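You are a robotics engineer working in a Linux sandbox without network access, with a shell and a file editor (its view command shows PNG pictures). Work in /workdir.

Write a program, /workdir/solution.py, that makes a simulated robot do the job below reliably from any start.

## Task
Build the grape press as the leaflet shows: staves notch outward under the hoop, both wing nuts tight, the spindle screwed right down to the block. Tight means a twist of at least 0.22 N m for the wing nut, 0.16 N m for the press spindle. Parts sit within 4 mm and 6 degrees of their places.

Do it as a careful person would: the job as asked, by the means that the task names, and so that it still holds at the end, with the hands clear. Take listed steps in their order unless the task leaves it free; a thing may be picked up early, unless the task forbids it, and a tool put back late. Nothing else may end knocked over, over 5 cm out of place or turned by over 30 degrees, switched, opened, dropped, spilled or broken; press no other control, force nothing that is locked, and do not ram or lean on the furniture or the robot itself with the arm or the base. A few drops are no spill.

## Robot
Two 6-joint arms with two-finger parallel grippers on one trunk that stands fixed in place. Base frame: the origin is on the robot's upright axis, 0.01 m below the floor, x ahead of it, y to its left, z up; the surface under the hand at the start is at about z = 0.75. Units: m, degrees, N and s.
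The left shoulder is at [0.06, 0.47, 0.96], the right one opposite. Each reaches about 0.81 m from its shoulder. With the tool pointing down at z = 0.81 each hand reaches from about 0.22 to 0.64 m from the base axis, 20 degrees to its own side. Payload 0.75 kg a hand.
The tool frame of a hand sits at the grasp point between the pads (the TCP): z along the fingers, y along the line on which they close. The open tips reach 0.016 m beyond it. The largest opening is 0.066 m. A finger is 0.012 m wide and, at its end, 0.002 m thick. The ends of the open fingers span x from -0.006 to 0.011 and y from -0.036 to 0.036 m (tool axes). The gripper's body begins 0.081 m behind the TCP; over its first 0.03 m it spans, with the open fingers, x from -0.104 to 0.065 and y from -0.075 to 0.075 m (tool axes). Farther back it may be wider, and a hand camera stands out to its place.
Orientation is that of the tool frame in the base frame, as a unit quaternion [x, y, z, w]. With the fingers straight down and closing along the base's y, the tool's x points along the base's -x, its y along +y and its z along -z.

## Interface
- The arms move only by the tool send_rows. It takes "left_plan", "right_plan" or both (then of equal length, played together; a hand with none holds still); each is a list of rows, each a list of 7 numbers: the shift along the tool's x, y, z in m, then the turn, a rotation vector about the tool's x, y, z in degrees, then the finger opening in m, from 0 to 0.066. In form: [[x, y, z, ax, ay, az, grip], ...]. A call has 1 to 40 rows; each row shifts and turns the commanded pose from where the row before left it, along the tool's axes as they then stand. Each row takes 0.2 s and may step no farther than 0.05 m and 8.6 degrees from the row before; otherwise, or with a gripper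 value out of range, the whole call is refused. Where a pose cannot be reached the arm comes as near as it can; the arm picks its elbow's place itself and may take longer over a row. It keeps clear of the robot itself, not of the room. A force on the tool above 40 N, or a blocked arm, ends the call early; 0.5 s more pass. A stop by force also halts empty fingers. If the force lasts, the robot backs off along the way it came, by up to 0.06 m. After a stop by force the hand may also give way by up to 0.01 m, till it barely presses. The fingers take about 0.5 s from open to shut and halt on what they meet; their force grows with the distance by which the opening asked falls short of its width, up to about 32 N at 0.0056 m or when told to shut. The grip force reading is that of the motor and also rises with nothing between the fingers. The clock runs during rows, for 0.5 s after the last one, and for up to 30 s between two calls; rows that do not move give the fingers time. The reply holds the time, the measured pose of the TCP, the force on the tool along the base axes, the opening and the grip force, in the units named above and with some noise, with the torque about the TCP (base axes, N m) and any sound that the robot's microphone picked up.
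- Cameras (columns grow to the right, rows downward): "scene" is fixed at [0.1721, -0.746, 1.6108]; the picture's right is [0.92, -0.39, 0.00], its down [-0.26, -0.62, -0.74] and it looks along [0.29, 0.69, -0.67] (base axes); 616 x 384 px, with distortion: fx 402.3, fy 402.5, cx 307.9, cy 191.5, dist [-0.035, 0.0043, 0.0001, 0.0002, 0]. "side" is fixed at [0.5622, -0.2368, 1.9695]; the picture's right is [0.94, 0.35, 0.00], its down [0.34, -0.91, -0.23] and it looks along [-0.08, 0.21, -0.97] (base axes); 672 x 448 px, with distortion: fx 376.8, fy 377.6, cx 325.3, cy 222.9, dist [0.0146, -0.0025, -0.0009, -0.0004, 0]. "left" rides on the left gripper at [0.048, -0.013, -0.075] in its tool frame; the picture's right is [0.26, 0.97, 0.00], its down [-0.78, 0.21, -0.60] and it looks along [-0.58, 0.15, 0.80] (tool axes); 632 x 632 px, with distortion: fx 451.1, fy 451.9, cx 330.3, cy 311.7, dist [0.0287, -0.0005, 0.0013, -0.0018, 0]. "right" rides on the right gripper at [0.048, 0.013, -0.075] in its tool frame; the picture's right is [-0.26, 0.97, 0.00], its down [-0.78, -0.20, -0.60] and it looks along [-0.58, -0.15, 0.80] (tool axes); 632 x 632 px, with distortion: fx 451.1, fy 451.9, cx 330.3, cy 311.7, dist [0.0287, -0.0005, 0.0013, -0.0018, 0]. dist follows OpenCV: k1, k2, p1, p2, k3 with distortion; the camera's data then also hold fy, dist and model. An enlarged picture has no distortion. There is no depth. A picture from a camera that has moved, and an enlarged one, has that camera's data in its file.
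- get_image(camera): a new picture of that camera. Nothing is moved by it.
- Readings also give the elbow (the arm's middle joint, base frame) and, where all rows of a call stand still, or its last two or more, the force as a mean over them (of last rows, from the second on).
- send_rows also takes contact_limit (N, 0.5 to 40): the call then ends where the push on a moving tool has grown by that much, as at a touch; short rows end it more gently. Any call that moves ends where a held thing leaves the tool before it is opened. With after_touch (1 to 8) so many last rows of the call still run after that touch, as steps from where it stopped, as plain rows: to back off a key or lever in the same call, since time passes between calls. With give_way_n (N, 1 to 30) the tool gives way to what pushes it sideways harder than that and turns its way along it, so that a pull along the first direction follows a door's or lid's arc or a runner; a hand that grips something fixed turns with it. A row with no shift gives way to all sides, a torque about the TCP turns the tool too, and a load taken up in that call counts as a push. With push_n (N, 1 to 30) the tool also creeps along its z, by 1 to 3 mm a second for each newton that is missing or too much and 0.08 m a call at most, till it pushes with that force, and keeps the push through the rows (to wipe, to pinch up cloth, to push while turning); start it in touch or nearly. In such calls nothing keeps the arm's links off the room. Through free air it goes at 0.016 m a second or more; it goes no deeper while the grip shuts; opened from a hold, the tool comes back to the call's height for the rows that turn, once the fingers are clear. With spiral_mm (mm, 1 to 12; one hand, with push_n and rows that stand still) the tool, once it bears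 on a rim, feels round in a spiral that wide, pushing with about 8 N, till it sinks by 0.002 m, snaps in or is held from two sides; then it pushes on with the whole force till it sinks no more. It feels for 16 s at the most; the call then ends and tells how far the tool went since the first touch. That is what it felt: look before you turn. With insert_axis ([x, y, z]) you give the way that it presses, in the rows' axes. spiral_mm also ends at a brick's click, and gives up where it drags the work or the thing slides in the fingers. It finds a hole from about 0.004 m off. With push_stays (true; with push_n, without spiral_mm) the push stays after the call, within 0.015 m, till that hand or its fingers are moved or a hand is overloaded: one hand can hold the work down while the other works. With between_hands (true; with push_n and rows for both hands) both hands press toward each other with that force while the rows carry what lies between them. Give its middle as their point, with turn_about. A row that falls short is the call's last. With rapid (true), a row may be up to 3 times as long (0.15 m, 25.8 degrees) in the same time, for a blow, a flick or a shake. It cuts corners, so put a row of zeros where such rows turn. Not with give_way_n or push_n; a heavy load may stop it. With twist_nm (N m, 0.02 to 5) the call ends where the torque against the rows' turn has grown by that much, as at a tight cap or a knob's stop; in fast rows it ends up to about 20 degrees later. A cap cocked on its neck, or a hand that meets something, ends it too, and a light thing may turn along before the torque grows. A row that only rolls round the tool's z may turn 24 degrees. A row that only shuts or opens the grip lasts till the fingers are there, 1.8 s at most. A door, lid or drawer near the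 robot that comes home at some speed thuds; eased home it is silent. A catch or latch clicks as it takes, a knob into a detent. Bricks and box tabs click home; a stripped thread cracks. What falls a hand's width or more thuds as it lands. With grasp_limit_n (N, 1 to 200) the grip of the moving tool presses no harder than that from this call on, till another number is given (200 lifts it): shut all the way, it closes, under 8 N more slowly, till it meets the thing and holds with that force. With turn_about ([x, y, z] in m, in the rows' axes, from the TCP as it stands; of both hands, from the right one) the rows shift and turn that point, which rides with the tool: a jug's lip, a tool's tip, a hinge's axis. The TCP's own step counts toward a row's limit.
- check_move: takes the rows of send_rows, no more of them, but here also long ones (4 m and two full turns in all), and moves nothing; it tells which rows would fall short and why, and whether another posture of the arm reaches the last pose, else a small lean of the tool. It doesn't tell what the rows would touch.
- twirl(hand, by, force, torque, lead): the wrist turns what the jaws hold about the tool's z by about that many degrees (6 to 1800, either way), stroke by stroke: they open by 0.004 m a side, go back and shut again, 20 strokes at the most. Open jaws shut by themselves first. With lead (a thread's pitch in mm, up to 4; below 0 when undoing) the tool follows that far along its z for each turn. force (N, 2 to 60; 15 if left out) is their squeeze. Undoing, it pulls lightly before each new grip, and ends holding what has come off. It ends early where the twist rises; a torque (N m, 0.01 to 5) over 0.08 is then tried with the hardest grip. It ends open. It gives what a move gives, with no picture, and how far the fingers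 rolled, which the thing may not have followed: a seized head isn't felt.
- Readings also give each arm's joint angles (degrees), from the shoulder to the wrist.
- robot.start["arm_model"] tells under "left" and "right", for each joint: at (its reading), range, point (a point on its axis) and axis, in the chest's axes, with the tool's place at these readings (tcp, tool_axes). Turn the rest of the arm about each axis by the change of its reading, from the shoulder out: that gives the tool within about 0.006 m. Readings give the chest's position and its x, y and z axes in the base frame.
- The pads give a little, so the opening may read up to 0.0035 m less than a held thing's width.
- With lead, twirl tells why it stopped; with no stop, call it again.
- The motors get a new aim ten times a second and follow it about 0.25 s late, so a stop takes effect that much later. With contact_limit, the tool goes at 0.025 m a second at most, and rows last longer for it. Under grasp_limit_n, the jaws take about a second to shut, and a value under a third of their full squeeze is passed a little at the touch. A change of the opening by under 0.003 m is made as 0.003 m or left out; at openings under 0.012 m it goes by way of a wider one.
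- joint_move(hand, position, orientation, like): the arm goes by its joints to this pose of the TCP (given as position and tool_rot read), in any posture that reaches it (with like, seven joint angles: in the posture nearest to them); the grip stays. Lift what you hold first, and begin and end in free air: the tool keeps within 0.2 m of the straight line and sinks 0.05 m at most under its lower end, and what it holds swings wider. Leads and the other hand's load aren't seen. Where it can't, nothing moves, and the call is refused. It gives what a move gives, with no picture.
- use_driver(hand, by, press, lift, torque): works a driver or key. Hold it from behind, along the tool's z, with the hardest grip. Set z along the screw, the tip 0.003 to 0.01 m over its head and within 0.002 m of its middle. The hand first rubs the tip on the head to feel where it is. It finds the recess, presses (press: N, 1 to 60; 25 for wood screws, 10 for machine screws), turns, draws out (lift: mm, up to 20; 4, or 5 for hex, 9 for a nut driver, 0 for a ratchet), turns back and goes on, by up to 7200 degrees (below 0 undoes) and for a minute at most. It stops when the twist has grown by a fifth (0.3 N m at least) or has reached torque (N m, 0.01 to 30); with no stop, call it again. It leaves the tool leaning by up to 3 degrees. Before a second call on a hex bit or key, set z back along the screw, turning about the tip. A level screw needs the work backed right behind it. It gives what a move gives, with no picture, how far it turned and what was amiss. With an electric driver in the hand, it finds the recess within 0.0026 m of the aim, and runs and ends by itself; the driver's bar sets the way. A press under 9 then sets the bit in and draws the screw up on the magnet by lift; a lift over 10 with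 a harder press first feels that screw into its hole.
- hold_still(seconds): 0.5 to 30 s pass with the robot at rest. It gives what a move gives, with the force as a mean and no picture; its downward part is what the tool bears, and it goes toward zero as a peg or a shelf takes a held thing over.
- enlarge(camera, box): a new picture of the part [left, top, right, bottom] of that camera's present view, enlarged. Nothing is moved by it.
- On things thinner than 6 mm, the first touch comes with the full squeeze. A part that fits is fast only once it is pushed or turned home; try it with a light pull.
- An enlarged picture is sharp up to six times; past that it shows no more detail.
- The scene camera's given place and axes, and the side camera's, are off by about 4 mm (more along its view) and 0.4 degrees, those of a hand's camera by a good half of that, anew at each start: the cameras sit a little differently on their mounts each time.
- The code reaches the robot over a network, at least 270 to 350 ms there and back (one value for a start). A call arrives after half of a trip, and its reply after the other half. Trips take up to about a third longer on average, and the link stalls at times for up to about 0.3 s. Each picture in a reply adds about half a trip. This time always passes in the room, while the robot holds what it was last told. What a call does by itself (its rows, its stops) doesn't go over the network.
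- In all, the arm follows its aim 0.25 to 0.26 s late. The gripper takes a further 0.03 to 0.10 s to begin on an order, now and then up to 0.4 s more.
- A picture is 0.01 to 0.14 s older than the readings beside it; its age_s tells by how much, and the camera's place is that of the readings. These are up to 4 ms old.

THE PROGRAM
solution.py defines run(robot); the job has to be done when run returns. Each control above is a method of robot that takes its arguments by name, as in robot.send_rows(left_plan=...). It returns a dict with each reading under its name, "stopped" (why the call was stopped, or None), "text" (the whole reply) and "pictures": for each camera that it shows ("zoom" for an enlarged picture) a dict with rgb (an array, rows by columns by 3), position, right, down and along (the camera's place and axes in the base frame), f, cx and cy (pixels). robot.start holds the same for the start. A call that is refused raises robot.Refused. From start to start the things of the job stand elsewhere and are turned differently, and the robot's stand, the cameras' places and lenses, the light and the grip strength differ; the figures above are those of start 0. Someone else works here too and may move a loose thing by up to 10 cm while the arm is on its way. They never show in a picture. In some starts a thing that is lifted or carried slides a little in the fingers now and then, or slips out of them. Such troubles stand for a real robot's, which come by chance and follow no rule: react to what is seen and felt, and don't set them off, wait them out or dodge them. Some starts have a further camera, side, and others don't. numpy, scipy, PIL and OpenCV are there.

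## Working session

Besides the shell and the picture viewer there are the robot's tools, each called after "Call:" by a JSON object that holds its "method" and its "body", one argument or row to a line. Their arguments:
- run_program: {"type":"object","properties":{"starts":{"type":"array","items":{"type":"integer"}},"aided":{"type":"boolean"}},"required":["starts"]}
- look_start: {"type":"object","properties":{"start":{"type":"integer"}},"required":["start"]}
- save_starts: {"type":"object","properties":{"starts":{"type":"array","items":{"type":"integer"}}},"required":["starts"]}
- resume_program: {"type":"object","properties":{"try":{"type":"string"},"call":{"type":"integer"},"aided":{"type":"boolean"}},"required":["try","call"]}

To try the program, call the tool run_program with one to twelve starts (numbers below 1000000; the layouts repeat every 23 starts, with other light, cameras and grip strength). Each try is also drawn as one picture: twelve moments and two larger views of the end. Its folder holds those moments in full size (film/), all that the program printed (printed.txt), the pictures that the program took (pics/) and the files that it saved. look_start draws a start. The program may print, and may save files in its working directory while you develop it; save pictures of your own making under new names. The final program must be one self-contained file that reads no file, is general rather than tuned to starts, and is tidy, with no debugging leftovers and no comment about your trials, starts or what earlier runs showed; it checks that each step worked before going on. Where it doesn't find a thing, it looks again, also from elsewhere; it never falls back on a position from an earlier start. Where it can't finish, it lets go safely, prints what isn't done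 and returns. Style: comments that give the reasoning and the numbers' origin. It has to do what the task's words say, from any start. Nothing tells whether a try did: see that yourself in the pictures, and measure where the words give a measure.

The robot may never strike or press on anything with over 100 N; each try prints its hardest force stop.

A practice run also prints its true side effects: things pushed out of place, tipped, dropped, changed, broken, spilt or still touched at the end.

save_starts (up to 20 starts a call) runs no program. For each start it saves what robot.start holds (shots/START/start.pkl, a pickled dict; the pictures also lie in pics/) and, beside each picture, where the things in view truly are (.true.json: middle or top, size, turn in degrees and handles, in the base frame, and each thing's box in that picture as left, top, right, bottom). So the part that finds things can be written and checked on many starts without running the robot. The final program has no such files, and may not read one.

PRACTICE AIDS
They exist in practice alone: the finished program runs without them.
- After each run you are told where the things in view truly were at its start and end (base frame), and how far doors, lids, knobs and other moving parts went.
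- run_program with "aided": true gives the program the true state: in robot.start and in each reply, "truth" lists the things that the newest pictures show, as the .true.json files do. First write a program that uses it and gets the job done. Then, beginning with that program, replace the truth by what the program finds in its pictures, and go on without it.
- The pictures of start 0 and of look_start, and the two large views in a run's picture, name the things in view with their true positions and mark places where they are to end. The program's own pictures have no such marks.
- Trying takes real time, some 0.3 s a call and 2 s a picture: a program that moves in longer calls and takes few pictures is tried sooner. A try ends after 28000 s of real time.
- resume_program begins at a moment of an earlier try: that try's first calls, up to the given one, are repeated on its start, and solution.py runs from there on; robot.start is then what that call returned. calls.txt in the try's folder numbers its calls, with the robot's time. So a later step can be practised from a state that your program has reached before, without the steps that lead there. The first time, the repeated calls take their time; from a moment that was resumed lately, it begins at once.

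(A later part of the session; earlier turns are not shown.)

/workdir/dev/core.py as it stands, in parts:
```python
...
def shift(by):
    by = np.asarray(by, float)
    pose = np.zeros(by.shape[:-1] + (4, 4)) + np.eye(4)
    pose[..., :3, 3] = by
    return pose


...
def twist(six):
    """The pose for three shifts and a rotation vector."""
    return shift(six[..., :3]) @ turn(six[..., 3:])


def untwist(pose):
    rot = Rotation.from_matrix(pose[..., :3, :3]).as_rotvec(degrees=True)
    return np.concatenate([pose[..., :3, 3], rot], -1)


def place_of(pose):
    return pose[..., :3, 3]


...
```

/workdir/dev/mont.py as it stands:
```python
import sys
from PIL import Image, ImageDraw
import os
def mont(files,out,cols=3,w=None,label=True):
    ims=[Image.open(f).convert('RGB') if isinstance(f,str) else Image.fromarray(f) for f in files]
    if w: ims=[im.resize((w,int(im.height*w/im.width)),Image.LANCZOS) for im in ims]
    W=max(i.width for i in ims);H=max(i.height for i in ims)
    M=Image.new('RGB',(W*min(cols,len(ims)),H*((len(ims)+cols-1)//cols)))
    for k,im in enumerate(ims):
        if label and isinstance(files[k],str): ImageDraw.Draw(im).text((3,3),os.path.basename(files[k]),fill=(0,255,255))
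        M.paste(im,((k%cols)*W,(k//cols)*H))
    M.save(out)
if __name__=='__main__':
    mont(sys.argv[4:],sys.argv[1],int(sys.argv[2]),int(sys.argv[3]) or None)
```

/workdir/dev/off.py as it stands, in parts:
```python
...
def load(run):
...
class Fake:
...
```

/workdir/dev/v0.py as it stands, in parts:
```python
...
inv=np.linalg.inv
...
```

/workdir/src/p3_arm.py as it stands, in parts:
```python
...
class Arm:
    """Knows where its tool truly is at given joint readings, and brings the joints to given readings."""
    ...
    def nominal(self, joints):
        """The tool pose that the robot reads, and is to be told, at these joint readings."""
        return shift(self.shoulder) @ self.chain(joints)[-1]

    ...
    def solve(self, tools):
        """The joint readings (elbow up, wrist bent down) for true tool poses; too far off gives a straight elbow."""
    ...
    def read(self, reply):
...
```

```bash
cd /workdir && R=runs/012_start0; python3 dev/mont.py /tmp/m.png 3 640 $R/d0184_049* $R/d0185* $R/d0186* $R/d0252_061* $R/d0253* $R/d0254*
```

```text
(no output)
```

View /tmp/m.png

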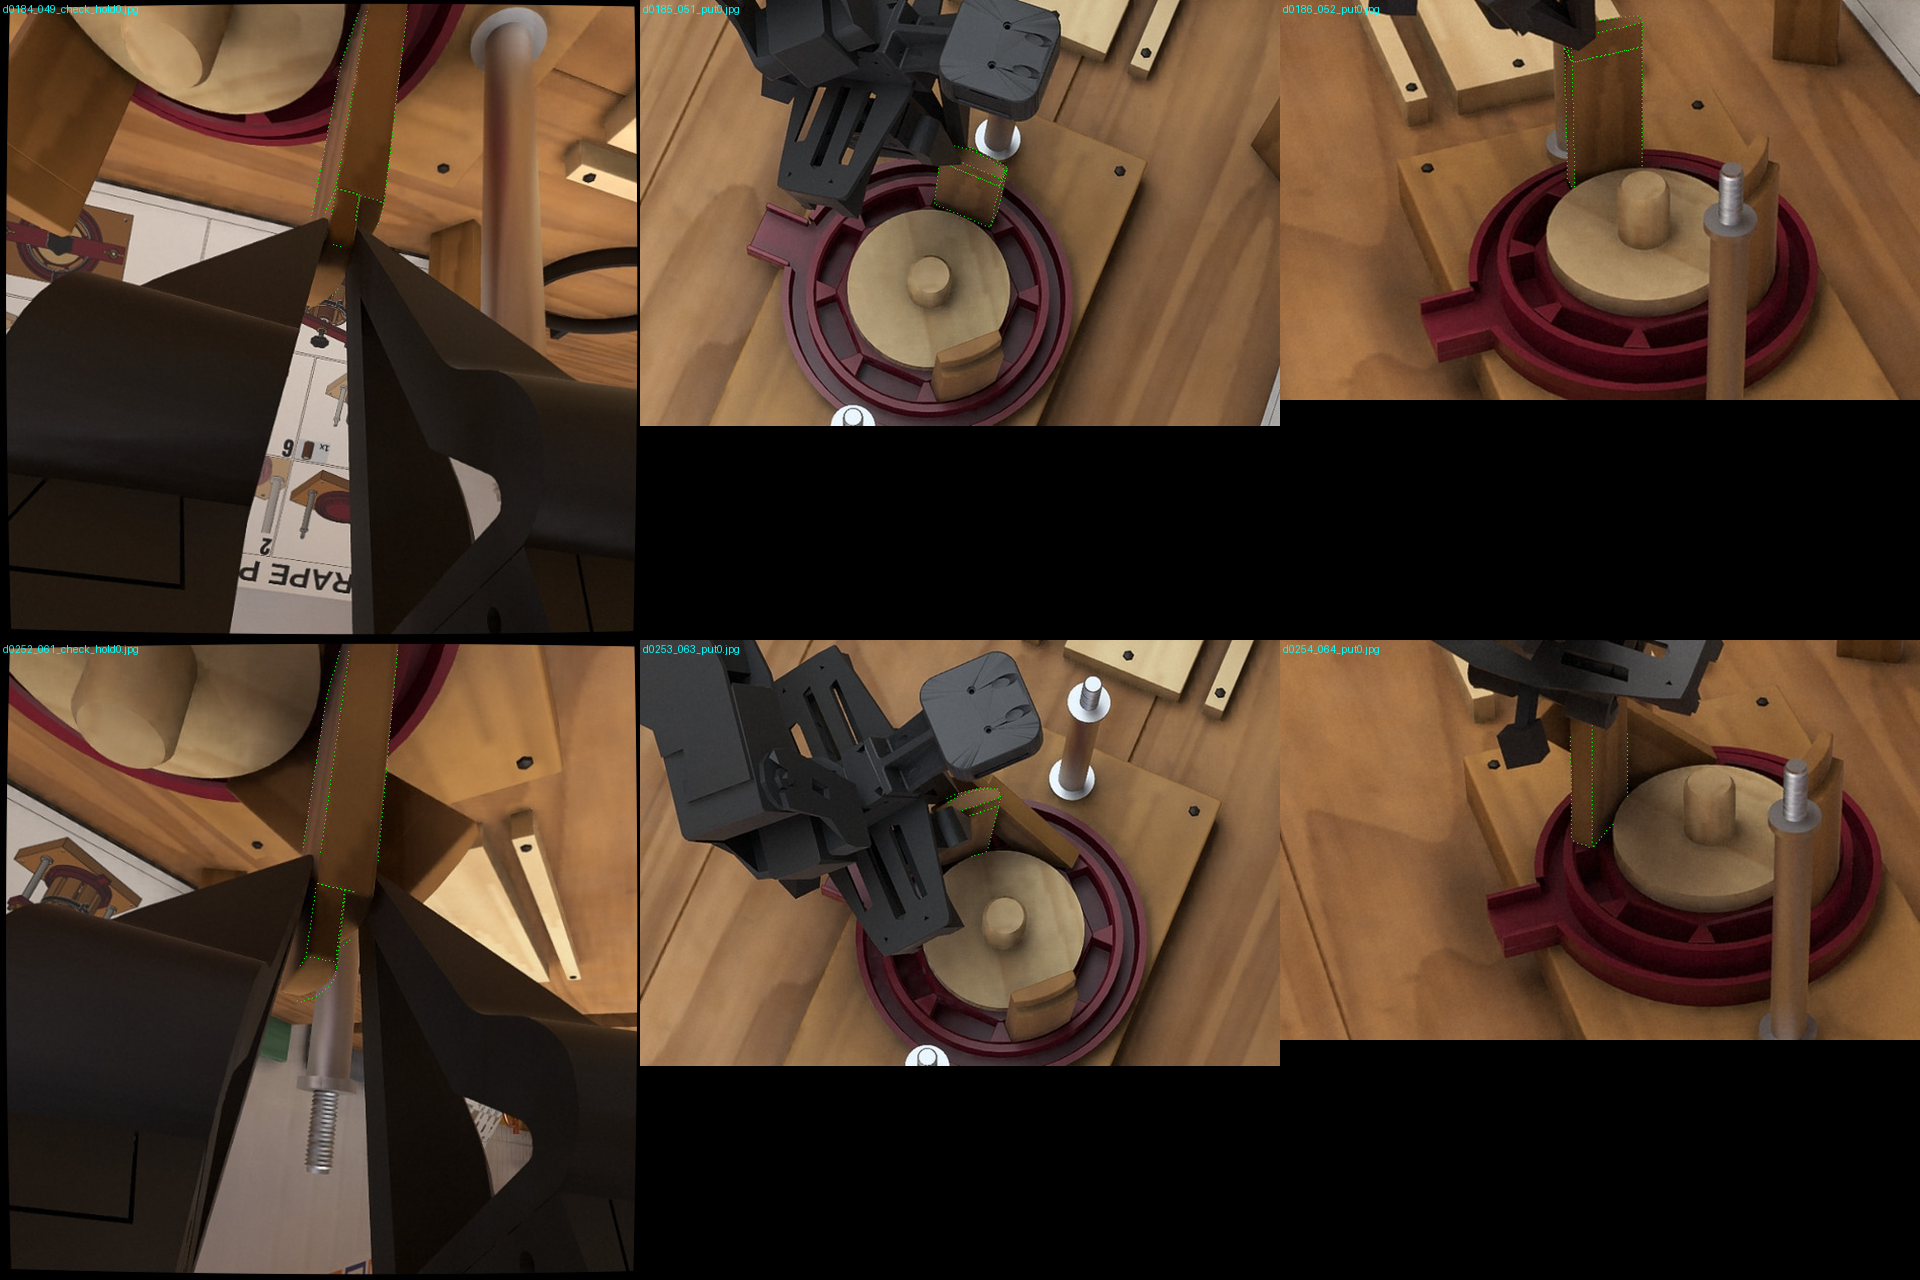

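```bash
cd /workdir && cat > /tmp/a.py <<'E'
import sys;sys.path.insert(0,'/workdir/dev')
from off import *
def series(run,name):
    L,P=load(run);a=Arm(Fake(L[0][2]),name);cmd=a.command;out=[]
    for n,k,q,i in L[1:]:
        if n=='joint_move' and k['hand']==name:
            cmd=shift(np.array(k['position'])*1000);cmd[:3,:3]=Rotation.from_quat(k['orientation']).as_matrix();a.read(q);nr=0
        elif n=='send_rows' and name+'_plan' in k:
            for r in k[name+'_plan']: cmd=cmd@twist(np.array(r[:6])*[1000,1000,1000,1,1,1])
            a.read(q);nr=len(k[name+'_plan'])
            if q['stopped']: cmd=a.nominal(a.joints)
        else: continue
        out.append((i,nr,a.solve(cmd),a.joints.copy(),q[name+'_contact_force'],q[name+'_torque'],q['clock']))
    return out
if __name__=='__main__':
  o=series('012_start13','left')
  for i,nr,c,j,f,t,cl in o:
    if 96<i<135 or 190<i<232: print(i,nr,cl,'c-j',c-j,'j',j,f)
E
OMP_NUM_THREADS=1 python3 /tmp/a.py
```

```text
97 7 173.0 c-j [ 0.19 -0.14  0.17 -0.64  0.19  1.09] j [ 16.92  14.93 117.12 -55.79  33.89  99.5 ] [3.6, -1.9, 6.3]
98 5 174.9 c-j [ 0.4   0.    0.08 -0.88  0.34  1.18] j [ 16.91  18.8  118.4  -62.4   31.3  107.7 ] [-1.0, 1.0, 5.3]
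99 2 176.2 c-j [ 0.29 -0.17 -0.54 -0.78  0.34  0.98] j [ 17.02  18.81 118.01 -62.5   31.69 107.9 ] [-11.2, 5.3, 1.7]
101 2 178.0 c-j [-0.06 -2.18  0.27 -0.58 -0.07  0.35] j [ 16.62  18.79 118.81 -64.1   30.3  108.4 ] [12.8, -6.2, -5.9]
102 2 179.3 c-j [ 0.15 -2.11 -0.34 -0.87  0.14  0.75] j [ 16.62  18.79 118.47 -63.8   30.49 108.  ] [-2.2, 1.5, -8.4]
103 2 180.5 c-j [ 0.18 -2.08  0.05 -0.08  0.31  0.35] j [ 16.59  18.78 119.02 -64.6   30.32 108.4 ] [10.8, -4.2, -5.8]
104 2 181.8 c-j [ 0.22 -2.03 -0.67 -0.15  0.32  0.65] j [ 16.57  18.77 118.75 -64.21  30.3  108.1 ] [-2.1, -0.7, -8.0]
105 2 183.1 c-j [ 0.22 -2.   -0.49 -0.28  0.3   0.55] j [ 16.57  18.79 118.73 -64.4   30.32 108.2 ] [-0.1, 1.0, -6.7]
106 2 184.4 c-j [ 0.21 -2.08 -0.4  -0.16  0.3   0.55] j [ 16.58  18.78 118.73 -64.5   30.32 108.2 ] [4.3, -0.7, -7.6]
107 2 185.9 c-j [ 0.24 -2.03 -0.36 -0.25  0.32  0.45] j [ 16.56  18.73 118.69 -64.41  30.31 108.3 ] [5.4, -0.6, -2.1]
108 5 187.9 c-j [ 0.03 -2.11 -1.08  0.05  0.83 -0.15] j [ 16.46  12.62 117.22 -53.5   33.21  95.5 ] [-2.0, 0.0, -10.9]
110 20 193.4 c-j [ 0.13 -0.81  0.96 -0.56 -1.13  0.72] j [49.11 50.32 43.59 -5.2  46.78 18.8 ] [4.5, -4.7, 5.5]
111 4 195.1 c-j [ 0.05 -0.96  0.38 -0.44 -0.74  0.58] j [49.11 50.4  45.2  -5.5  45.1  19.2 ] [7.4, -7.4, 5.1]
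112 2 196.3 c-j [ 0.04 -1.59  0.29 -0.44 -0.63  0.58] j [49.13 50.4  45.3  -5.49 45.   19.2 ] [2.3, -2.9, 0.3]
113 2 197.6 c-j [ 0.02 -1.64  0.29 -0.54 -0.62  0.58] j [49.12 50.4  45.29 -5.4  44.99 19.2 ] [7.3, -10.0, 0.7]
114 2 198.8 c-j [ 0.04 -1.63  0.29 -0.54 -0.62  0.58] j [49.12 50.4  45.29 -5.4  44.99 19.2 ] [7.6, -9.4, 1.3]
115 2 200.1 c-j [ 0.04 -1.63  0.29 -0.54 -0.62  0.58] j [49.12 50.4  45.29 -5.4  44.99 19.2 ] [6.8, -9.1, 1.6]
116 2 201.4 c-j [ 0.04 -1.63  0.29 -0.54 -0.62  0.58] j [49.12 50.4  45.29 -5.4  44.99 19.2 ] [7.7, -9.7, 2.5]
118 4 203.7 c-j [-0.11 -2.94 -0.35 -0.1  -0.21  0.1 ] j [48.62 48.65 50.43 -3.8  39.21 16.1 ] [21.6, -25.1, -1.0]
119 2 205.0 c-j [ 0.03 -0.04 -1.16 -0.23  0.1   0.2 ] j [48.62 48.59 50.99 -4.   39.3  16.1 ] [-12.5, 13.6, -0.3]
120 2 206.3 c-j [ 0.03  0.16 -1.14 -0.18  0.33  0.2 ] j [48.62 48.81 50.97 -4.   39.07 16.1 ] [2.7, -2.9, 5.5]
121 2 207.6 c-j [ 0.01  0.   -1.17 -0.28  0.42  0.2 ] j [48.64 49.26 51.   -3.89 38.98 16.1 ] [0.7, -0.9, 5.9]
122 2 208.8 c-j [ 0.   -0.92 -1.18 -0.23  0.2   0.3 ] j [48.61 49.24 51.01 -4.   39.2  16.  ] [-10.8, 12.5, -3.4]
123 2 210.0 c-j [ 0.04 -0.63 -1.16 -0.18  0.12  0.3 ] j [48.61 49.25 50.99 -4.   39.27 16.  ] [2.6, -2.6, 2.6]
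127 2 213.1 c-j [ 0.11 -0.29 -1.14 -0.2   0.11  0.07] j [48.63 51.15 47.14 -3.29 43.61 15.9 ] [-19.9, 23.9, -2.2]
128 4 214.7 c-j [ 0.03 -2.93 -1.04 -0.13 -0.21  0.02] j [48.69 50.6  47.04 -3.7  43.93 16.  ] [0.6, 0.2, -7.4]
129 2 216.0 c-j [-0.05 -0.43 -0.53  0.02 -0.37 -0.03] j [48.68 51.13 46.53 -3.6  43.72 16.  ] [-20.9, 23.7, -1.5]
130 2 217.3 c-j [-0.02 -3.42  0.44  0.04 -0.79 -0.03] j [48.67 51.26 45.56 -3.81 44.48 16.  ] [4.5, -3.7, -7.9]
131 2 218.5 c-j [ 0.02 -3.62  0.75  0.31 -1.25 -0.03] j [48.65 51.23 45.48 -3.81 44.57 16.  ] [5.5, -6.3, -5.3]
132 2 219.8 c-j [ 0.02 -3.55  0.79  0.01 -1.08 -0.03] j [48.67 50.96 45.43 -3.5  44.41 16.  ] [15.8, -17.9, -2.5]
133 10 222.6 c-j [-0.01 -0.35 -0.08 -0.15 -0.31  0.1 ] j [48.68 51.18 47.06 -3.8  42.58 16.1 ] [4.8, -4.5, 7.3]
134 8 225.1 c-j [-0.02  0.09 -0.32 -0.07  0.42  0.44] j [48.71 51.67 48.88 -4.2  39.39 16.2 ] [8.4, -8.7, 9.4]
191 33 320.1 c-j [ 0.14 -0.23 -0.54 -0.19 -0.03  0.4 ] j [54.75 43.41 53.07 -6.11 52.97 20.4 ] [3.5, -3.2, 5.8]
192 4 321.8 c-j [ 0.05 -0.47  0.05 -0.34 -0.24  0.66] j [54.77 44.26 53.49 -6.11 51.9  20.4 ] [2.4, -3.9, 5.3]
194 4 324.1 c-j [ 0.17 -3.12  0.39 -0.35 -0.66  0.43] j [54.85 41.45 61.33 -7.79 43.21 21.2 ] [16.6, -22.9, -0.7]
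195 2 325.3 c-j [ 0.12 -0.43 -0.45  0.08  0.07  0.03] j [54.86 41.47 62.17 -8.21 42.48 21.6 ] [1.1, 0.6, 2.5]
196 2 326.6 c-j [ 0.12 -0.48 -0.8  -0.19  0.16 -0.03] j [54.84 41.44 62.16 -7.61 42.79 21.6 ] [-8.5, 12.6, -0.8]
197 2 327.8 c-j [ 0.11 -0.39 -0.78 -0.33 -0.22  0.27] j [54.87 41.45 62.14 -7.81 43.17 21.3 ] [-13.8, 20.9, -3.8]
198 2 329.1 c-j [ 0.09 -0.44 -0.75 -0.22 -0.45  0.23] j [54.87 41.47 62.1  -7.91 43.01 21.4 ] [-11.2, 16.2, 1.6]
199 2 330.3 c-j [ 0.1  -0.56 -0.71 -0.17 -0.08  0.23] j [54.85 41.51 62.07 -7.91 42.87 21.4 ] [-3.5, 5.2, 2.1]
203 2 333.4 c-j [ 0.11 -3.    0.06 -0.15 -0.55  0.28] j [55.05 41.08 62.69 -8.69 42.1  22.1 ] [14.5, -21.0, -2.1]
204 2 334.6 c-j [-0.04 -0.56 -0.28 -0.01 -0.09  0.18] j [55.07 41.34 62.79 -8.61 41.69 22.2 ] [-13.6, 19.6, -1.1]
205 2 336.0 c-j [-0.04 -2.89 -0.39 -0.18  0.15  0.18] j [55.04 41.31 62.79 -8.59 41.79 22.2 ] [9.9, -14.7, -4.1]
206 2 337.2 c-j [ 0.01 -2.7  -0.38 -0.2   0.16  0.18] j [55.04 41.31 62.78 -8.59 41.78 22.2 ] [11.4, -17.3, -2.6]
207 2 338.6 c-j [ 0.02 -2.73 -0.38 -0.19  0.16  0.18] j [55.04 41.31 62.78 -8.59 41.78 22.2 ] [8.9, -12.9, -5.0]
208 2 339.9 c-j [ 0.02 -2.73 -0.38 -0.19  0.16  0.18] j [55.04 41.31 62.78 -8.59 41.78 22.2 ] [9.5, -12.5, -4.1]
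209 6 341.9 c-j [ 0.01 -0.06  0.06  0.15  0.35  0.19] j [55.07 41.31 63.29 -9.21 40.19 22.5 ] [-7.0, 9.6, 4.7]
210 2 343.2 c-j [-0.03 -2.55 -0.87 -0.    0.76  0.19] j [55.04 41.16 63.26 -8.49 41.18 22.1 ] [5.9, -10.1, -5.2]
211 2 344.5 c-j [ 0.03 -0.69 -0.72 -0.43  0.34  0.48] j [55.02 41.19 63.1  -8.4  41.6  21.9 ] [-0.1, -1.1, 3.2]
212 2 345.8 c-j [ 0.07 -0.9  -0.8  -0.44  0.37  0.48] j [55.01 41.14 63.18 -8.4  41.57 21.9 ] [-7.2, 10.3, -1.2]
213 2 347.0 c-j [ 0.08 -0.51 -0.78 -0.44  0.28  0.48] j [55.02 41.14 63.17 -8.4  41.66 21.9 ] [-9.4, 13.1, -1.0]
214 2 348.3 c-j [ 0.07 -0.53 -0.78 -0.44  0.28  0.48] j [55.02 41.14 63.17 -8.4  41.66 21.9 ] [-8.3, 13.4, -0.6]
215 2 349.5 c-j [ 0.07 -0.53 -0.78 -0.44  0.28  0.48] j [55.02 41.14 63.17 -8.4  41.66 21.9 ] [-9.4, 13.0, 0.1]
216 6 351.7 c-j [ 0.08 -0.09 -0.01 -0.16  0.34  0.49] j [55.02 41.34 63.32 -8.9  40.2  22.2 ] [7.0, -9.5, 10.1]
217 2 352.9 c-j [ 0.05 -2.87 -0.62  0.3  -0.15 -0.22] j [55.03 41.24 63.01 -8.79 42.09 22.6 ] [-1.5, 3.7, -8.6]
218 2 354.2 c-j [-0.   -1.65 -0.62 -0.2  -0.1   0.29] j [55.07 41.22 63.01 -8.31 41.7  22.  ] [-7.4, 12.0, -5.4]
219 2 355.5 c-j [-0.06 -1.37 -0.61 -0.53  0.15  0.38] j [55.07 41.23 62.99 -8.31 41.79 22.  ] [-3.1, 2.7, -2.5]
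220 2 356.8 c-j [-0.06 -1.54 -0.59 -0.43  0.07  0.38] j [55.07 41.23 62.98 -8.41 41.87 22.  ] [5.2, -9.3, 1.4]
221 2 358.1 c-j [-0.04 -1.51 -0.61 -0.33  0.14  0.38] j [55.06 41.22 63.   -8.51 41.79 22.  ] [7.9, -11.1, 1.3]
222 2 359.3 c-j [-0.04 -1.43 -0.61 -0.32  0.25  0.38] j [55.06 41.23 63.   -8.51 41.69 22.  ] [9.0, -13.4, 1.7]
223 6 361.4 c-j [-0.05 -0.03  0.05 -0.26 -0.27  0.49] j [55.08 41.28 63.3  -8.8  40.81 22.2 ] [1.2, -4.0, 7.6]
224 2 362.6 c-j [-0.09 -2.26 -0.88  0.2   0.37 -0.12] j [55.08 41.22 63.27 -8.71 41.57 22.5 ] [-2.5, 3.3, -5.9]
225 2 363.9 c-j [-0.07 -1.25 -0.67  0.02 -0.03 -0.21] j [55.07 41.18 63.05 -8.61 41.97 22.5 ] [-10.7, 14.8, -3.7]
226 2 365.1 c-j [-0.08 -0.85 -0.66 -0.16 -0.11  0.19] j [55.08 41.19 63.05 -8.61 41.96 22.1 ] [-12.0, 16.3, -0.9]
227 2 366.4 c-j [-0.08 -0.99 -0.66 -0.17 -0.1   0.28] j [55.08 41.19 63.05 -8.61 41.96 22.1 ] [-7.0, 11.0, -1.0]
228 2 367.6 c-j [-0.08 -0.99 -0.66 -0.17 -0.1   0.28] j [55.08 41.19 63.05 -8.61 41.96 22.1 ] [-8.0, 10.3, -1.0]
229 2 369.0 c-j [-0.08 -0.99 -0.66 -0.17 -0.1   0.28] j [55.08 41.19 63.05 -8.61 41.96 22.1 ] [-7.7, 11.0, -0.8]
230 6 371.0 c-j [-0.06 -0.05  0.05 -0.15 -0.46  0.39] j [55.08 41.3  63.3  -8.9  41.   22.3 ] [-2.8, 4.2, 6.5]
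231 9 373.7 c-j [-0.04  0.95  0.46  0.06  0.11  0.37] j [55.09 41.43 64.17 -9.7  38.07 23.1 ] [5.5, -8.5, 15.3]
```

```bash
cd /workdir && cat > /tmp/b.py <<'E'
import sys;sys.path.insert(0,'/tmp')
from a import *
o=series('012_start13','right')
for i,nr,c,j,f,t,cl in o:
    if 290<i: print(i,nr,cl,'c-j',c-j,'j',j,f,t)
L,P=load('012_start13')
for n,k,q,i in L:
    if i in(296,298): print(q['text'][-900:]); print(np.array(k['right_plan'])[:6]*[1000,1000,1000,1,1,1,1000])
E
OMP_NUM_THREADS=1 python3 /tmp/b.py; R=runs/012_start13; python3 dev/mont.py /tmp/m.png 3 600 $R/d0283* $R/d0292* $R/d0297* runs/012_start0/d0390* runs/012_start0/d0406* runs/012_start0/d0459*
```

```text
291 2 471.0 c-j [-0.07 -0.37 -0.74 -0.28  0.08  0.47] j [  9.79  54.7   60.49  20.6   39.09 -31.5 ] [-1.2, -0.1, 4.5] [-0.03, 0.35, 0.15]
293 2 472.8 c-j [-0.12 -0.34 -0.27  0.29 -0.78 -0.1 ] j [  9.68  54.95  60.11  21.19  39.09 -32.  ] [-20.5, -2.8, 6.1] [-0.17, 0.25, 0.08]
294 2 474.1 c-j [-0.04 -0.83 -0.37  0.17  0.02 -0.08] j [  9.7   54.92  60.3   21.3   38.3  -32.  ] [6.0, 1.9, 0.9] [0.07, 0.03, -0.03]
295 2 475.5 c-j [-0.04 -0.83 -0.37  0.17  0.02 -0.08] j [  9.7   54.92  60.3   21.3   38.3  -32.  ] [7.2, 1.2, 1.5] [0.11, 0.36, 0.11]
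296 5 477.3 c-j [ 0.  0. -0. -0.  0.  0.] j [  9.69  54.21  60.5   19.5   41.8  -30.3 ] [-2.6, -0.1, 0.0] [-0.15, 0.39, 0.15]
298 19 479.5 c-j [ 0.  0. -0.  0.  0.  0.] j [  9.71  54.05  60.47  18.6   43.16 -29.5 ] [-10.7, -2.2, 0.0] [-0.12, 0.4, 0.1]
299 19 481.2 c-j [ 0. -0.  0.  0.  0. -0.] j [  9.85  53.8   60.57  17.89  44.08 -28.8 ] [3.8, 1.1, 1.2] [-0.1, 0.38, 0.11]
300 19 482.7 c-j [-0. -0.  0.  0. -0. -0.] j [  9.82  53.62  60.88  17.6   44.18 -28.5 ] [6.5, 1.2, 0.5] [-0.13, 0.33, 0.11]
301 19 484.4 c-j [-0.  0. -0. -0.  0.  0.] j [  9.92  53.45  60.9   16.9   45.99 -28.1 ] [9.0, 2.7, -0.3] [-0.17, 0.33, 0.1]
contact_force: [1.0, -1.5, -1.6]
left_torque: [0.09, -0.12, -0.01]
left_finger_gap: 0.0661
left_gripper_force: 0.1
left_joint angles: [-25.4, -34.3, 0.0, 105.5, 0.4, 79.6, -0.3]
left_elbow: [-0.0479, 0.419, 1.241]
right_position: [0.677, -0.3196, 0.7855]
right_tool_rot: [-0.235, 0.941, 0.098, 0.221]
right_contact_force: [-2.6, -0.1, 0.0]
right_torque: [-0.15, 0.39, 0.15]
right_finger_gap: 0.0308
right_gripper_force: 22.5
right_joint angles: [9.7, 54.2, 0.0, 60.5, 19.5, 41.8, -30.3]
right_elbow: [0.334, -0.4228, 1.0869]
right joints allow a turn about the tool's z of: [200.0, -140.0]
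chest position: [0.0003, -0.0001, 0.9599]
chest axes: [[1.0, 0.0, -0.0001], [0.0, 1.0, 0.0], [0.0001, 0.0, 1.0]]
stops so far: 1, the hardest at 40 N
stopped in row 5 (right hand): the force on the tool passed its limit at 40 N (the readings are from after the stop); the commanded pose is now the measured one
[[-17.21  -0.47 -18.42   0.74  -1.94  -0.64   0.  ]
 [ -7.69   1.09 -12.83  -0.04  -0.    -0.03   0.  ]
 [ -8.24   0.98 -13.08  -0.02  -0.07  -0.05   0.  ]
 [ -7.7    1.08 -12.83  -0.04  -0.    -0.04   0.  ]
 [  0.     0.    -0.     0.    -0.     0.     0.  ]]
_contact_force: [-0.5, -2.1, -1.9]
left_torque: [0.07, -0.08, 0.01]
left_finger_gap: 0.0661
left_gripper_force: 0.1
left_joint angles: [-25.4, -34.3, 0.0, 105.5, 0.4, 79.6, -0.3]
left_elbow: [-0.0479, 0.419, 1.241]
right_position: [0.6733, -0.3208, 0.785]
right_tool_rot: [-0.236, 0.944, 0.096, 0.211]
right_contact_force: [-10.7, -2.2, 0.0]
right_torque: [-0.12, 0.4, 0.1]
right_finger_gap: 0.0308
right_gripper_force: 23.3
right_joint angles: [9.7, 54.0, 0.0, 60.5, 18.6, 43.2, -29.5]
right_elbow: [0.334, -0.4229, 1.0879]
right joints allow a turn about the tool's z of: [200.0, -140.0]
chest position: [0.0003, -0.0001, 0.9599]
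chest axes: [[1.0, 0.0, -0.0001], [0.0, 1.0, 0.0], [0.0001, 0.0, 1.0]]
stops so far: 2, the hardest at 40 N
stopped in row 4 (right hand): the force on the tool passed its limit at 40 N (the readings are from after the stop); the commanded pose is now the measured one
[[-25.09  -0.83 -28.01   1.02  -3.17  -0.82   0.  ]
 [ -6.99   1.27 -13.21  -0.04  -0.    -0.03   0.  ]
 [ -7.09   1.23 -13.27  -0.03  -0.02  -0.04   0.  ]
 [ -7.74  15.53  -3.73  -0.45   0.18  -0.39   0.  ]
 [-13.98  28.61  -8.58  -0.68   0.35  -0.52   0.  ]
 [-15.68  36.15 -11.83  -0.68   0.43  -0.55   0.  ]]
```

View /tmp/m.png

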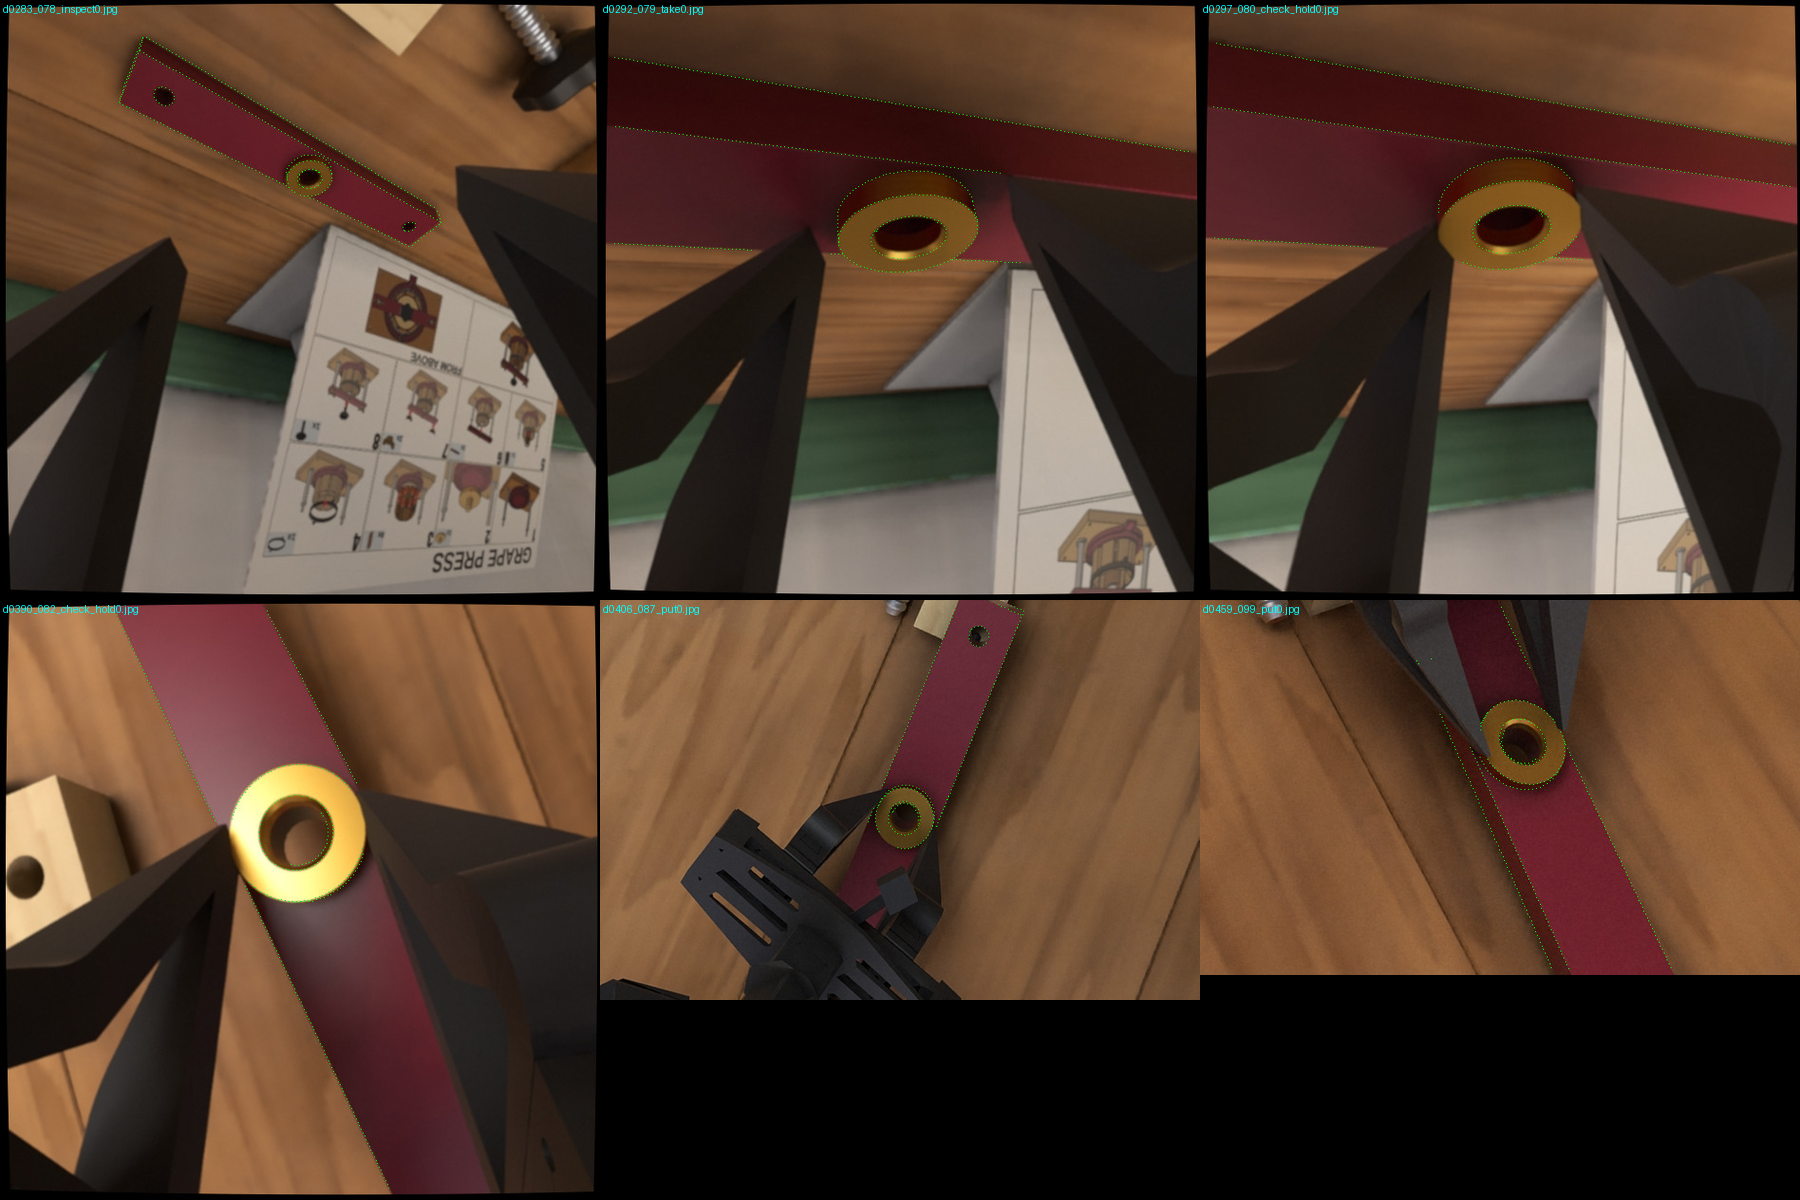

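```bash
cd /workdir && cat dev/kin.py | tail -15; cat > /tmp/b.py <<'E'
import sys;sys.path.insert(0,'/tmp')
from a import *
def taus(a,j,f,t):
    T=a.nominal(j);J=[]
    for k in range(6):
        d=a.nominal(j+np.eye(6)[k]*.01);J.append(np.r_[(place_of(d)-place_of(T))/1000/np.radians(.01),untwist(d@inv(T))[3:]/.01])
    return -np.array(J)@np.r_[f,t]
if __name__=='__main__':
  L,P=load('012_start13');a=Arm(Fake(L[0][2]),'left')
  for i,nr,c,j,f,t,cl in series('012_start13','left'):
    if 96<i<135 or 190<i<210: print(i,nr,'c-j',c-j,'tau',taus(a,j,f,t),'j',j[:3])
  a=Arm(Fake(L[0][2]),'right')
  for i,nr,c,j,f,t,cl in series('012_start0','right'):
    if 384<i<400: print(i,nr,'c-j',c-j,'tau',taus(a,j,f,t),'j',j[:3],f)
E
OMP_NUM_THREADS=1 python3 /tmp/b.py
```

```text
    T,F=fk(side,q,True);return np.array([np.r_[np.cross(a,T[:3,3]-o),a] for o,a,_ in F]).T
def ik(side,T,q):
    for i in range(20):
        M=fk(side,q);e=np.r_[(T-M)[:3,3],Rot.from_matrix(T[:3,:3]@M[:3,:3].T).as_rotvec()];q=q+np.linalg.solve(jac(side,q),e)
    return q
def tau(st,h,key='_contact_force'): return jac(1 if h=='left' else -1,qof(st,h)).T@np.r_[st[h+key],st[h+'_torque']]
def plot(panels,out='/tmp/m.png',cols=6,w=250,h=230):
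    im=np.full((h*((len(panels)+cols-1)//cols),w*cols,3),255,np.uint8)
    for k,(title,*series) in enumerate(panels):
        A=np.vstack([np.c_[x,y] for x,y in series]);lo,hi=A.min(0),A.max(0)+1e-9;o=np.array([k%cols*w+8,k//cols*h+h-18])
        for (x,y),c in zip(series,[(200,0,0),(0,0,220),(0,150,0),(0,140,200),(150,0,150),(0,0,0)]*3):
            p=(o+(np.c_[x,y]-lo)/(hi-lo)*[w-20,-(h-38)]).astype(np.int32);cv2.polylines(im,[p],False,(190,190,190))
            for a in p: cv2.circle(im,a,2,c,-1)
        cv2.putText(im,f'{title} y {lo[1]:.2f}..{hi[1]:.2f}',o+[0,-h+31],0,.42,(0,0,0));cv2.putText(im,f'x {lo[0]:.2f}..{hi[0]:.2f}',o+[60,13],0,.42,(0,0,0))
    cv2.imwrite(out,im)
97 7 c-j [ 0.19 -0.14  0.17 -0.64  0.19  1.09] tau [-0.39  2.83  3.08  0.54  0.21 -0.06] j [ 16.92  14.93 117.12]
98 5 c-j [ 0.4   0.    0.08 -0.88  0.34  1.18] tau [ 0.31  2.19  1.05  0.37 -0.33  0.08] j [ 16.91  18.8  118.4 ]
99 2 c-j [ 0.29 -0.17 -0.54 -0.78  0.34  0.98] tau [ 1.66 -0.43 -3.93 -0.67 -1.42 -0.01] j [ 17.02  18.81 118.01]
101 2 c-j [-0.06 -2.18  0.27 -0.58 -0.07  0.35] tau [-1.88 -1.18  3.44  0.34  1.77 -0.13] j [ 16.62  18.79 118.81]
102 2 c-j [ 0.15 -2.11 -0.34 -0.87  0.14  0.75] tau [ 0.27 -3.8  -3.19 -0.58  0.18  0.07] j [ 16.62  18.79 118.47]
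103 2 c-j [ 0.18 -2.08  0.05 -0.08  0.31  0.35] tau [-1.25 -1.4   2.55  0.49  1.25  0.08] j [ 16.59  18.78 119.02]
104 2 c-j [ 0.22 -2.03 -0.67 -0.15  0.32  0.65] tau [-0.25 -3.82 -3.08 -0.59 -0.15  0.05] j [ 16.57  18.77 118.75]
105 2 c-j [ 0.22 -2.   -0.49 -0.28  0.3   0.55] tau [ 0.23 -2.79 -1.87 -0.48  0.41 -0.07] j [ 16.57  18.79 118.73]
106 2 c-j [ 0.21 -2.08 -0.4  -0.16  0.3   0.55] tau [-0.32 -2.74 -0.43 -0.24  1.   -0.06] j [ 16.58  18.78 118.73]
107 2 c-j [ 0.24 -2.03 -0.36 -0.25  0.32  0.45] tau [-0.22 -0.17  1.57  0.16  0.95 -0.09] j [ 16.56  18.73 118.69]
108 5 c-j [ 0.03 -2.11 -1.08  0.05  0.83 -0.15] tau [-0.39 -4.64 -3.83 -0.83  0.19  0.03] j [ 16.46  12.62 117.22]
110 20 c-j [ 0.13 -0.81  0.96 -0.56 -1.13  0.72] tau [ 0.17  3.55  3.01  0.03  1.23 -0.05] j [49.11 50.32 43.59]
111 4 c-j [ 0.05 -0.96  0.38 -0.44 -0.74  0.58] tau [ 0.39  3.46  3.6   0.11  1.77 -0.02] j [49.11 50.4  45.2 ]
112 2 c-j [ 0.04 -1.59  0.29 -0.44 -0.63  0.58] tau [-0.19  0.38  0.83  0.11  0.64  0.1 ] j [49.13 50.4  45.3 ]
113 2 c-j [ 0.02 -1.64  0.29 -0.54 -0.62  0.58] tau [-0.86  0.95  2.55 -0.03  1.99  0.04] j [49.12 50.4  45.29]
114 2 c-j [ 0.04 -1.63  0.29 -0.54 -0.62  0.58] tau [-0.44  1.32  2.73  0.06  1.99  0.06] j [49.12 50.4  45.29]
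115 2 c-j [ 0.04 -1.63  0.29 -0.54 -0.62  0.58] tau [-0.7   1.53  2.75 -0.02  1.95  0.03] j [49.12 50.4  45.29]
116 2 c-j [ 0.04 -1.63  0.29 -0.54 -0.62  0.58] tau [-0.54  2.14  3.27  0.02  2.17  0.04] j [49.12 50.4  45.29]
118 4 c-j [-0.11 -2.94 -0.35 -0.1  -0.21  0.1 ] tau [-0.51  0.25  5.6   0.06  4.34  0.05] j [48.62 48.65 50.43]
119 2 c-j [ 0.03 -0.04 -1.16 -0.23  0.1   0.2 ] tau [-0.15 -0.65 -3.41 -0.09 -2.4   0.  ] j [48.62 48.59 50.99]
120 2 c-j [ 0.03  0.16 -1.14 -0.18  0.33  0.2 ] tau [ 0.1   3.56  2.7  -0.01  0.87 -0.07] j [48.62 48.81 50.97]
121 2 c-j [ 0.01  0.   -1.17 -0.28  0.42  0.2 ] tau [-0.03  3.68  2.28  0.1   0.47  0.04] j [48.64 49.26 51.  ]
122 2 c-j [ 0.   -0.92 -1.18 -0.23  0.2   0.3 ] tau [ 0.23 -2.77 -4.36 -0.08 -2.47 -0.03] j [48.61 49.24 51.01]
123 2 c-j [ 0.04 -0.63 -1.16 -0.18  0.12  0.3 ] tau [ 0.17  1.62  1.48 -0.06  0.51 -0.08] j [48.61 49.25 50.99]
127 2 c-j [ 0.11 -0.29 -1.14 -0.2   0.11  0.07] tau [ 0.84 -2.9  -6.71  0.15 -4.73  0.03] j [48.63 51.15 47.14]
128 4 c-j [ 0.03 -2.93 -1.04 -0.13 -0.21  0.02] tau [ 0.37 -4.96 -2.93 -0.03 -0.74 -0.01] j [48.69 50.6  47.04]
129 2 c-j [-0.05 -0.43 -0.53  0.02 -0.37 -0.03] tau [ 0.2  -2.37 -6.45 -0.07 -4.74  0.  ] j [48.68 51.13 46.53]
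130 2 c-j [-0.02 -3.42  0.44  0.04 -0.79 -0.03] tau [ 0.61 -4.86 -1.9  -0.05  0.24 -0.09] j [48.67 51.26 45.56]
131 2 c-j [ 0.02 -3.62  0.75  0.31 -1.25 -0.03] tau [-0.15 -3.61 -0.99 -0.07  0.3   0.04] j [48.65 51.23 45.48]
132 2 c-j [ 0.02 -3.55  0.79  0.01 -1.08 -0.03] tau [-0.19 -1.03  3.05  0.1   3.01  0.09] j [48.67 50.96 45.43]
133 10 c-j [-0.01 -0.35 -0.08 -0.15 -0.31  0.1 ] tau [ 0.42  4.95  3.9   0.11  1.45 -0.04] j [48.68 51.18 47.06]
134 8 c-j [-0.02  0.09 -0.32 -0.07  0.42  0.44] tau [0.35 6.87 6.   0.21 2.55 0.01] j [48.71 51.67 48.88]
191 33 c-j [ 0.14 -0.23 -0.54 -0.19 -0.03  0.4 ] tau [ 0.62  3.43  2.8   0.19  0.9  -0.03] j [54.75 43.41 53.07]
192 4 c-j [ 0.05 -0.47  0.05 -0.34 -0.24  0.66] tau [-0.24  3.13  2.58  0.14  0.82  0.07] j [54.77 44.26 53.49]
194 4 c-j [ 0.17 -3.12  0.39 -0.35 -0.66  0.43] tau [-0.22  0.37  5.79  0.06  4.14 -0.05] j [54.85 41.45 61.33]
195 2 c-j [ 0.12 -0.43 -0.45  0.08  0.07  0.03] tau [ 0.81  1.55  0.97  0.14  0.2  -0.04] j [54.86 41.47 62.17]
196 2 c-j [ 0.12 -0.48 -0.8  -0.19  0.16 -0.03] tau [ 0.43 -0.85 -3.47  0.02 -2.19  0.02] j [54.84 41.44 62.16]
197 2 c-j [ 0.11 -0.39 -0.78 -0.33 -0.22  0.27] tau [ 0.92 -3.33 -7.04 -0.2  -4.2  -0.09] j [54.87 41.45 62.14]
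198 2 c-j [ 0.09 -0.44 -0.75 -0.22 -0.45  0.23] tau [ 0.49 -0.45 -4.49 -0.12 -3.59 -0.02] j [54.87 41.47 62.1 ]
199 2 c-j [ 0.1  -0.56 -0.71 -0.17 -0.08  0.23] tau [ 0.21  0.56 -1.11 -0.04 -1.29 -0.  ] j [54.85 41.51 62.07]
203 2 c-j [ 0.11 -3.    0.06 -0.15 -0.55  0.28] tau [-0.54 -0.4   4.88 -0.02  3.7  -0.07] j [55.05 41.08 62.69]
204 2 c-j [-0.04 -0.56 -0.28 -0.01 -0.09  0.18] tau [ 0.41 -1.49 -5.66 -0.03 -3.61  0.09] j [55.07 41.34 62.79]
205 2 c-j [-0.04 -2.89 -0.39 -0.18  0.15  0.18] tau [-0.59 -1.32  2.97 -0.1   2.9  -0.05] j [55.04 41.31 62.79]
206 2 c-j [ 0.01 -2.7  -0.38 -0.2   0.16  0.18] tau [-0.75 -0.56  3.92 -0.11  3.2  -0.08] j [55.04 41.31 62.78]
207 2 c-j [ 0.02 -2.73 -0.38 -0.19  0.16  0.18] tau [-0.41 -2.1   2.02 -0.13  2.37 -0.06] j [55.04 41.31 62.78]
208 2 c-j [ 0.02 -2.73 -0.38 -0.19  0.16  0.18] tau [ 0.05 -1.54  2.38 -0.02  2.44 -0.06] j [55.04 41.31 62.78]
209 6 c-j [ 0.01 -0.06  0.06  0.15  0.35  0.19] tau [ 0.06  2.96 -0.39  0.14 -0.88  0.05] j [55.07 41.31 63.29]
385 2 c-j [-0.2  -3.06 -0.66  0.05  0.22  0.05] tau [-0.44 -5.57 -3.8   1.29 -0.44  0.02] j [-0.15 57.49 59.9 ] [-5.6, 0.0, -8.4]
386 2 c-j [-0.2  -0.59 -0.59  0.09  0.21  0.3 ] tau [ 1.07  2.26  2.64 -0.45  1.21  0.03] j [-0.15 57.52 59.83] [8.1, -0.5, 1.8]
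387 2 c-j [-0.2  -0.88 -0.65 -0.22  0.24  0.35] tau [-0.56  0.15 -0.58  0.06 -0.41  0.02] j [-0.16 57.49 59.89] [-4.0, 0.5, 1.0]
388 2 c-j [-0.16 -0.86 -0.62 -0.24  0.15  0.25] tau [-0.94  0.34 -0.8  -0.06 -0.92 -0.02] j [-0.2  57.47 59.86] [-5.1, 0.7, 2.0]
389 5 c-j [-0.19 -3.78 -0.13  0.73 -0.01 -0.39] tau [ 2.6  -3.78  2.4   0.42  4.29  0.03] j [ 0.   53.41 59.9 ] [22.3, 0.1, -11.8]
391 8 c-j [-0.08 -0.78  0.3   0.49 -0.18  0.  ] tau [ 0.07  1.73  1.21 -0.27 -0.33  0.06] j [-11.52  38.91  94.1 ] [1.8, -0.8, 3.8]
392 2 c-j [ 0.12 -0.45  0.03  0.   -0.31 -0.02] tau [ 0.46  3.7   1.03 -0.38 -1.28 -0.05] j [-11.54  39.12  94.1 ] [-2.5, -1.8, 9.6]
393 2 c-j [ 0.14 -1.21  0.04 -0.33  0.08  0.05] tau [ 0.67  0.79 -0.1   0.08 -0.3  -0.01] j [-11.54  39.11  94.1 ] [-2.1, -1.5, 2.3]
394 2 c-j [ 0.14 -1.08  0.04 -0.33  0.08  0.05] tau [ 1.85  2.66  3.18 -0.73  0.95 -0.05] j [-11.54  39.11  94.1 ] [6.4, -3.6, 3.6]
395 2 c-j [ 0.14 -1.08  0.04 -0.33  0.08  0.05] tau [ 1.72  1.51  2.28 -0.44  0.89 -0.04] j [-11.54  39.11  94.1 ] [5.2, -3.4, 1.5]
396 2 c-j [ 0.14 -1.08  0.04 -0.33  0.08  0.05] tau [ 1.93  2.15  2.75 -0.59  0.91 -0.06] j [-11.54  39.11  94.1 ] [5.7, -3.8, 2.7]
397 2 c-j [ 0.14 -1.08  0.04 -0.33  0.08  0.05] tau [ 1.49  2.21  2.59 -0.55  0.75  0.01] j [-11.54  39.11  94.1 ] [5.1, -3.0, 3.0]
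399 5 c-j [ 0.36 -0.94 -0.91 -0.98 -0.47  0.28] tau [ 0.34  0.25 -2.05  0.21 -1.74 -0.21] j [-9.4  37.69 93.84] [-7.3, -1.4, 3.9]
```

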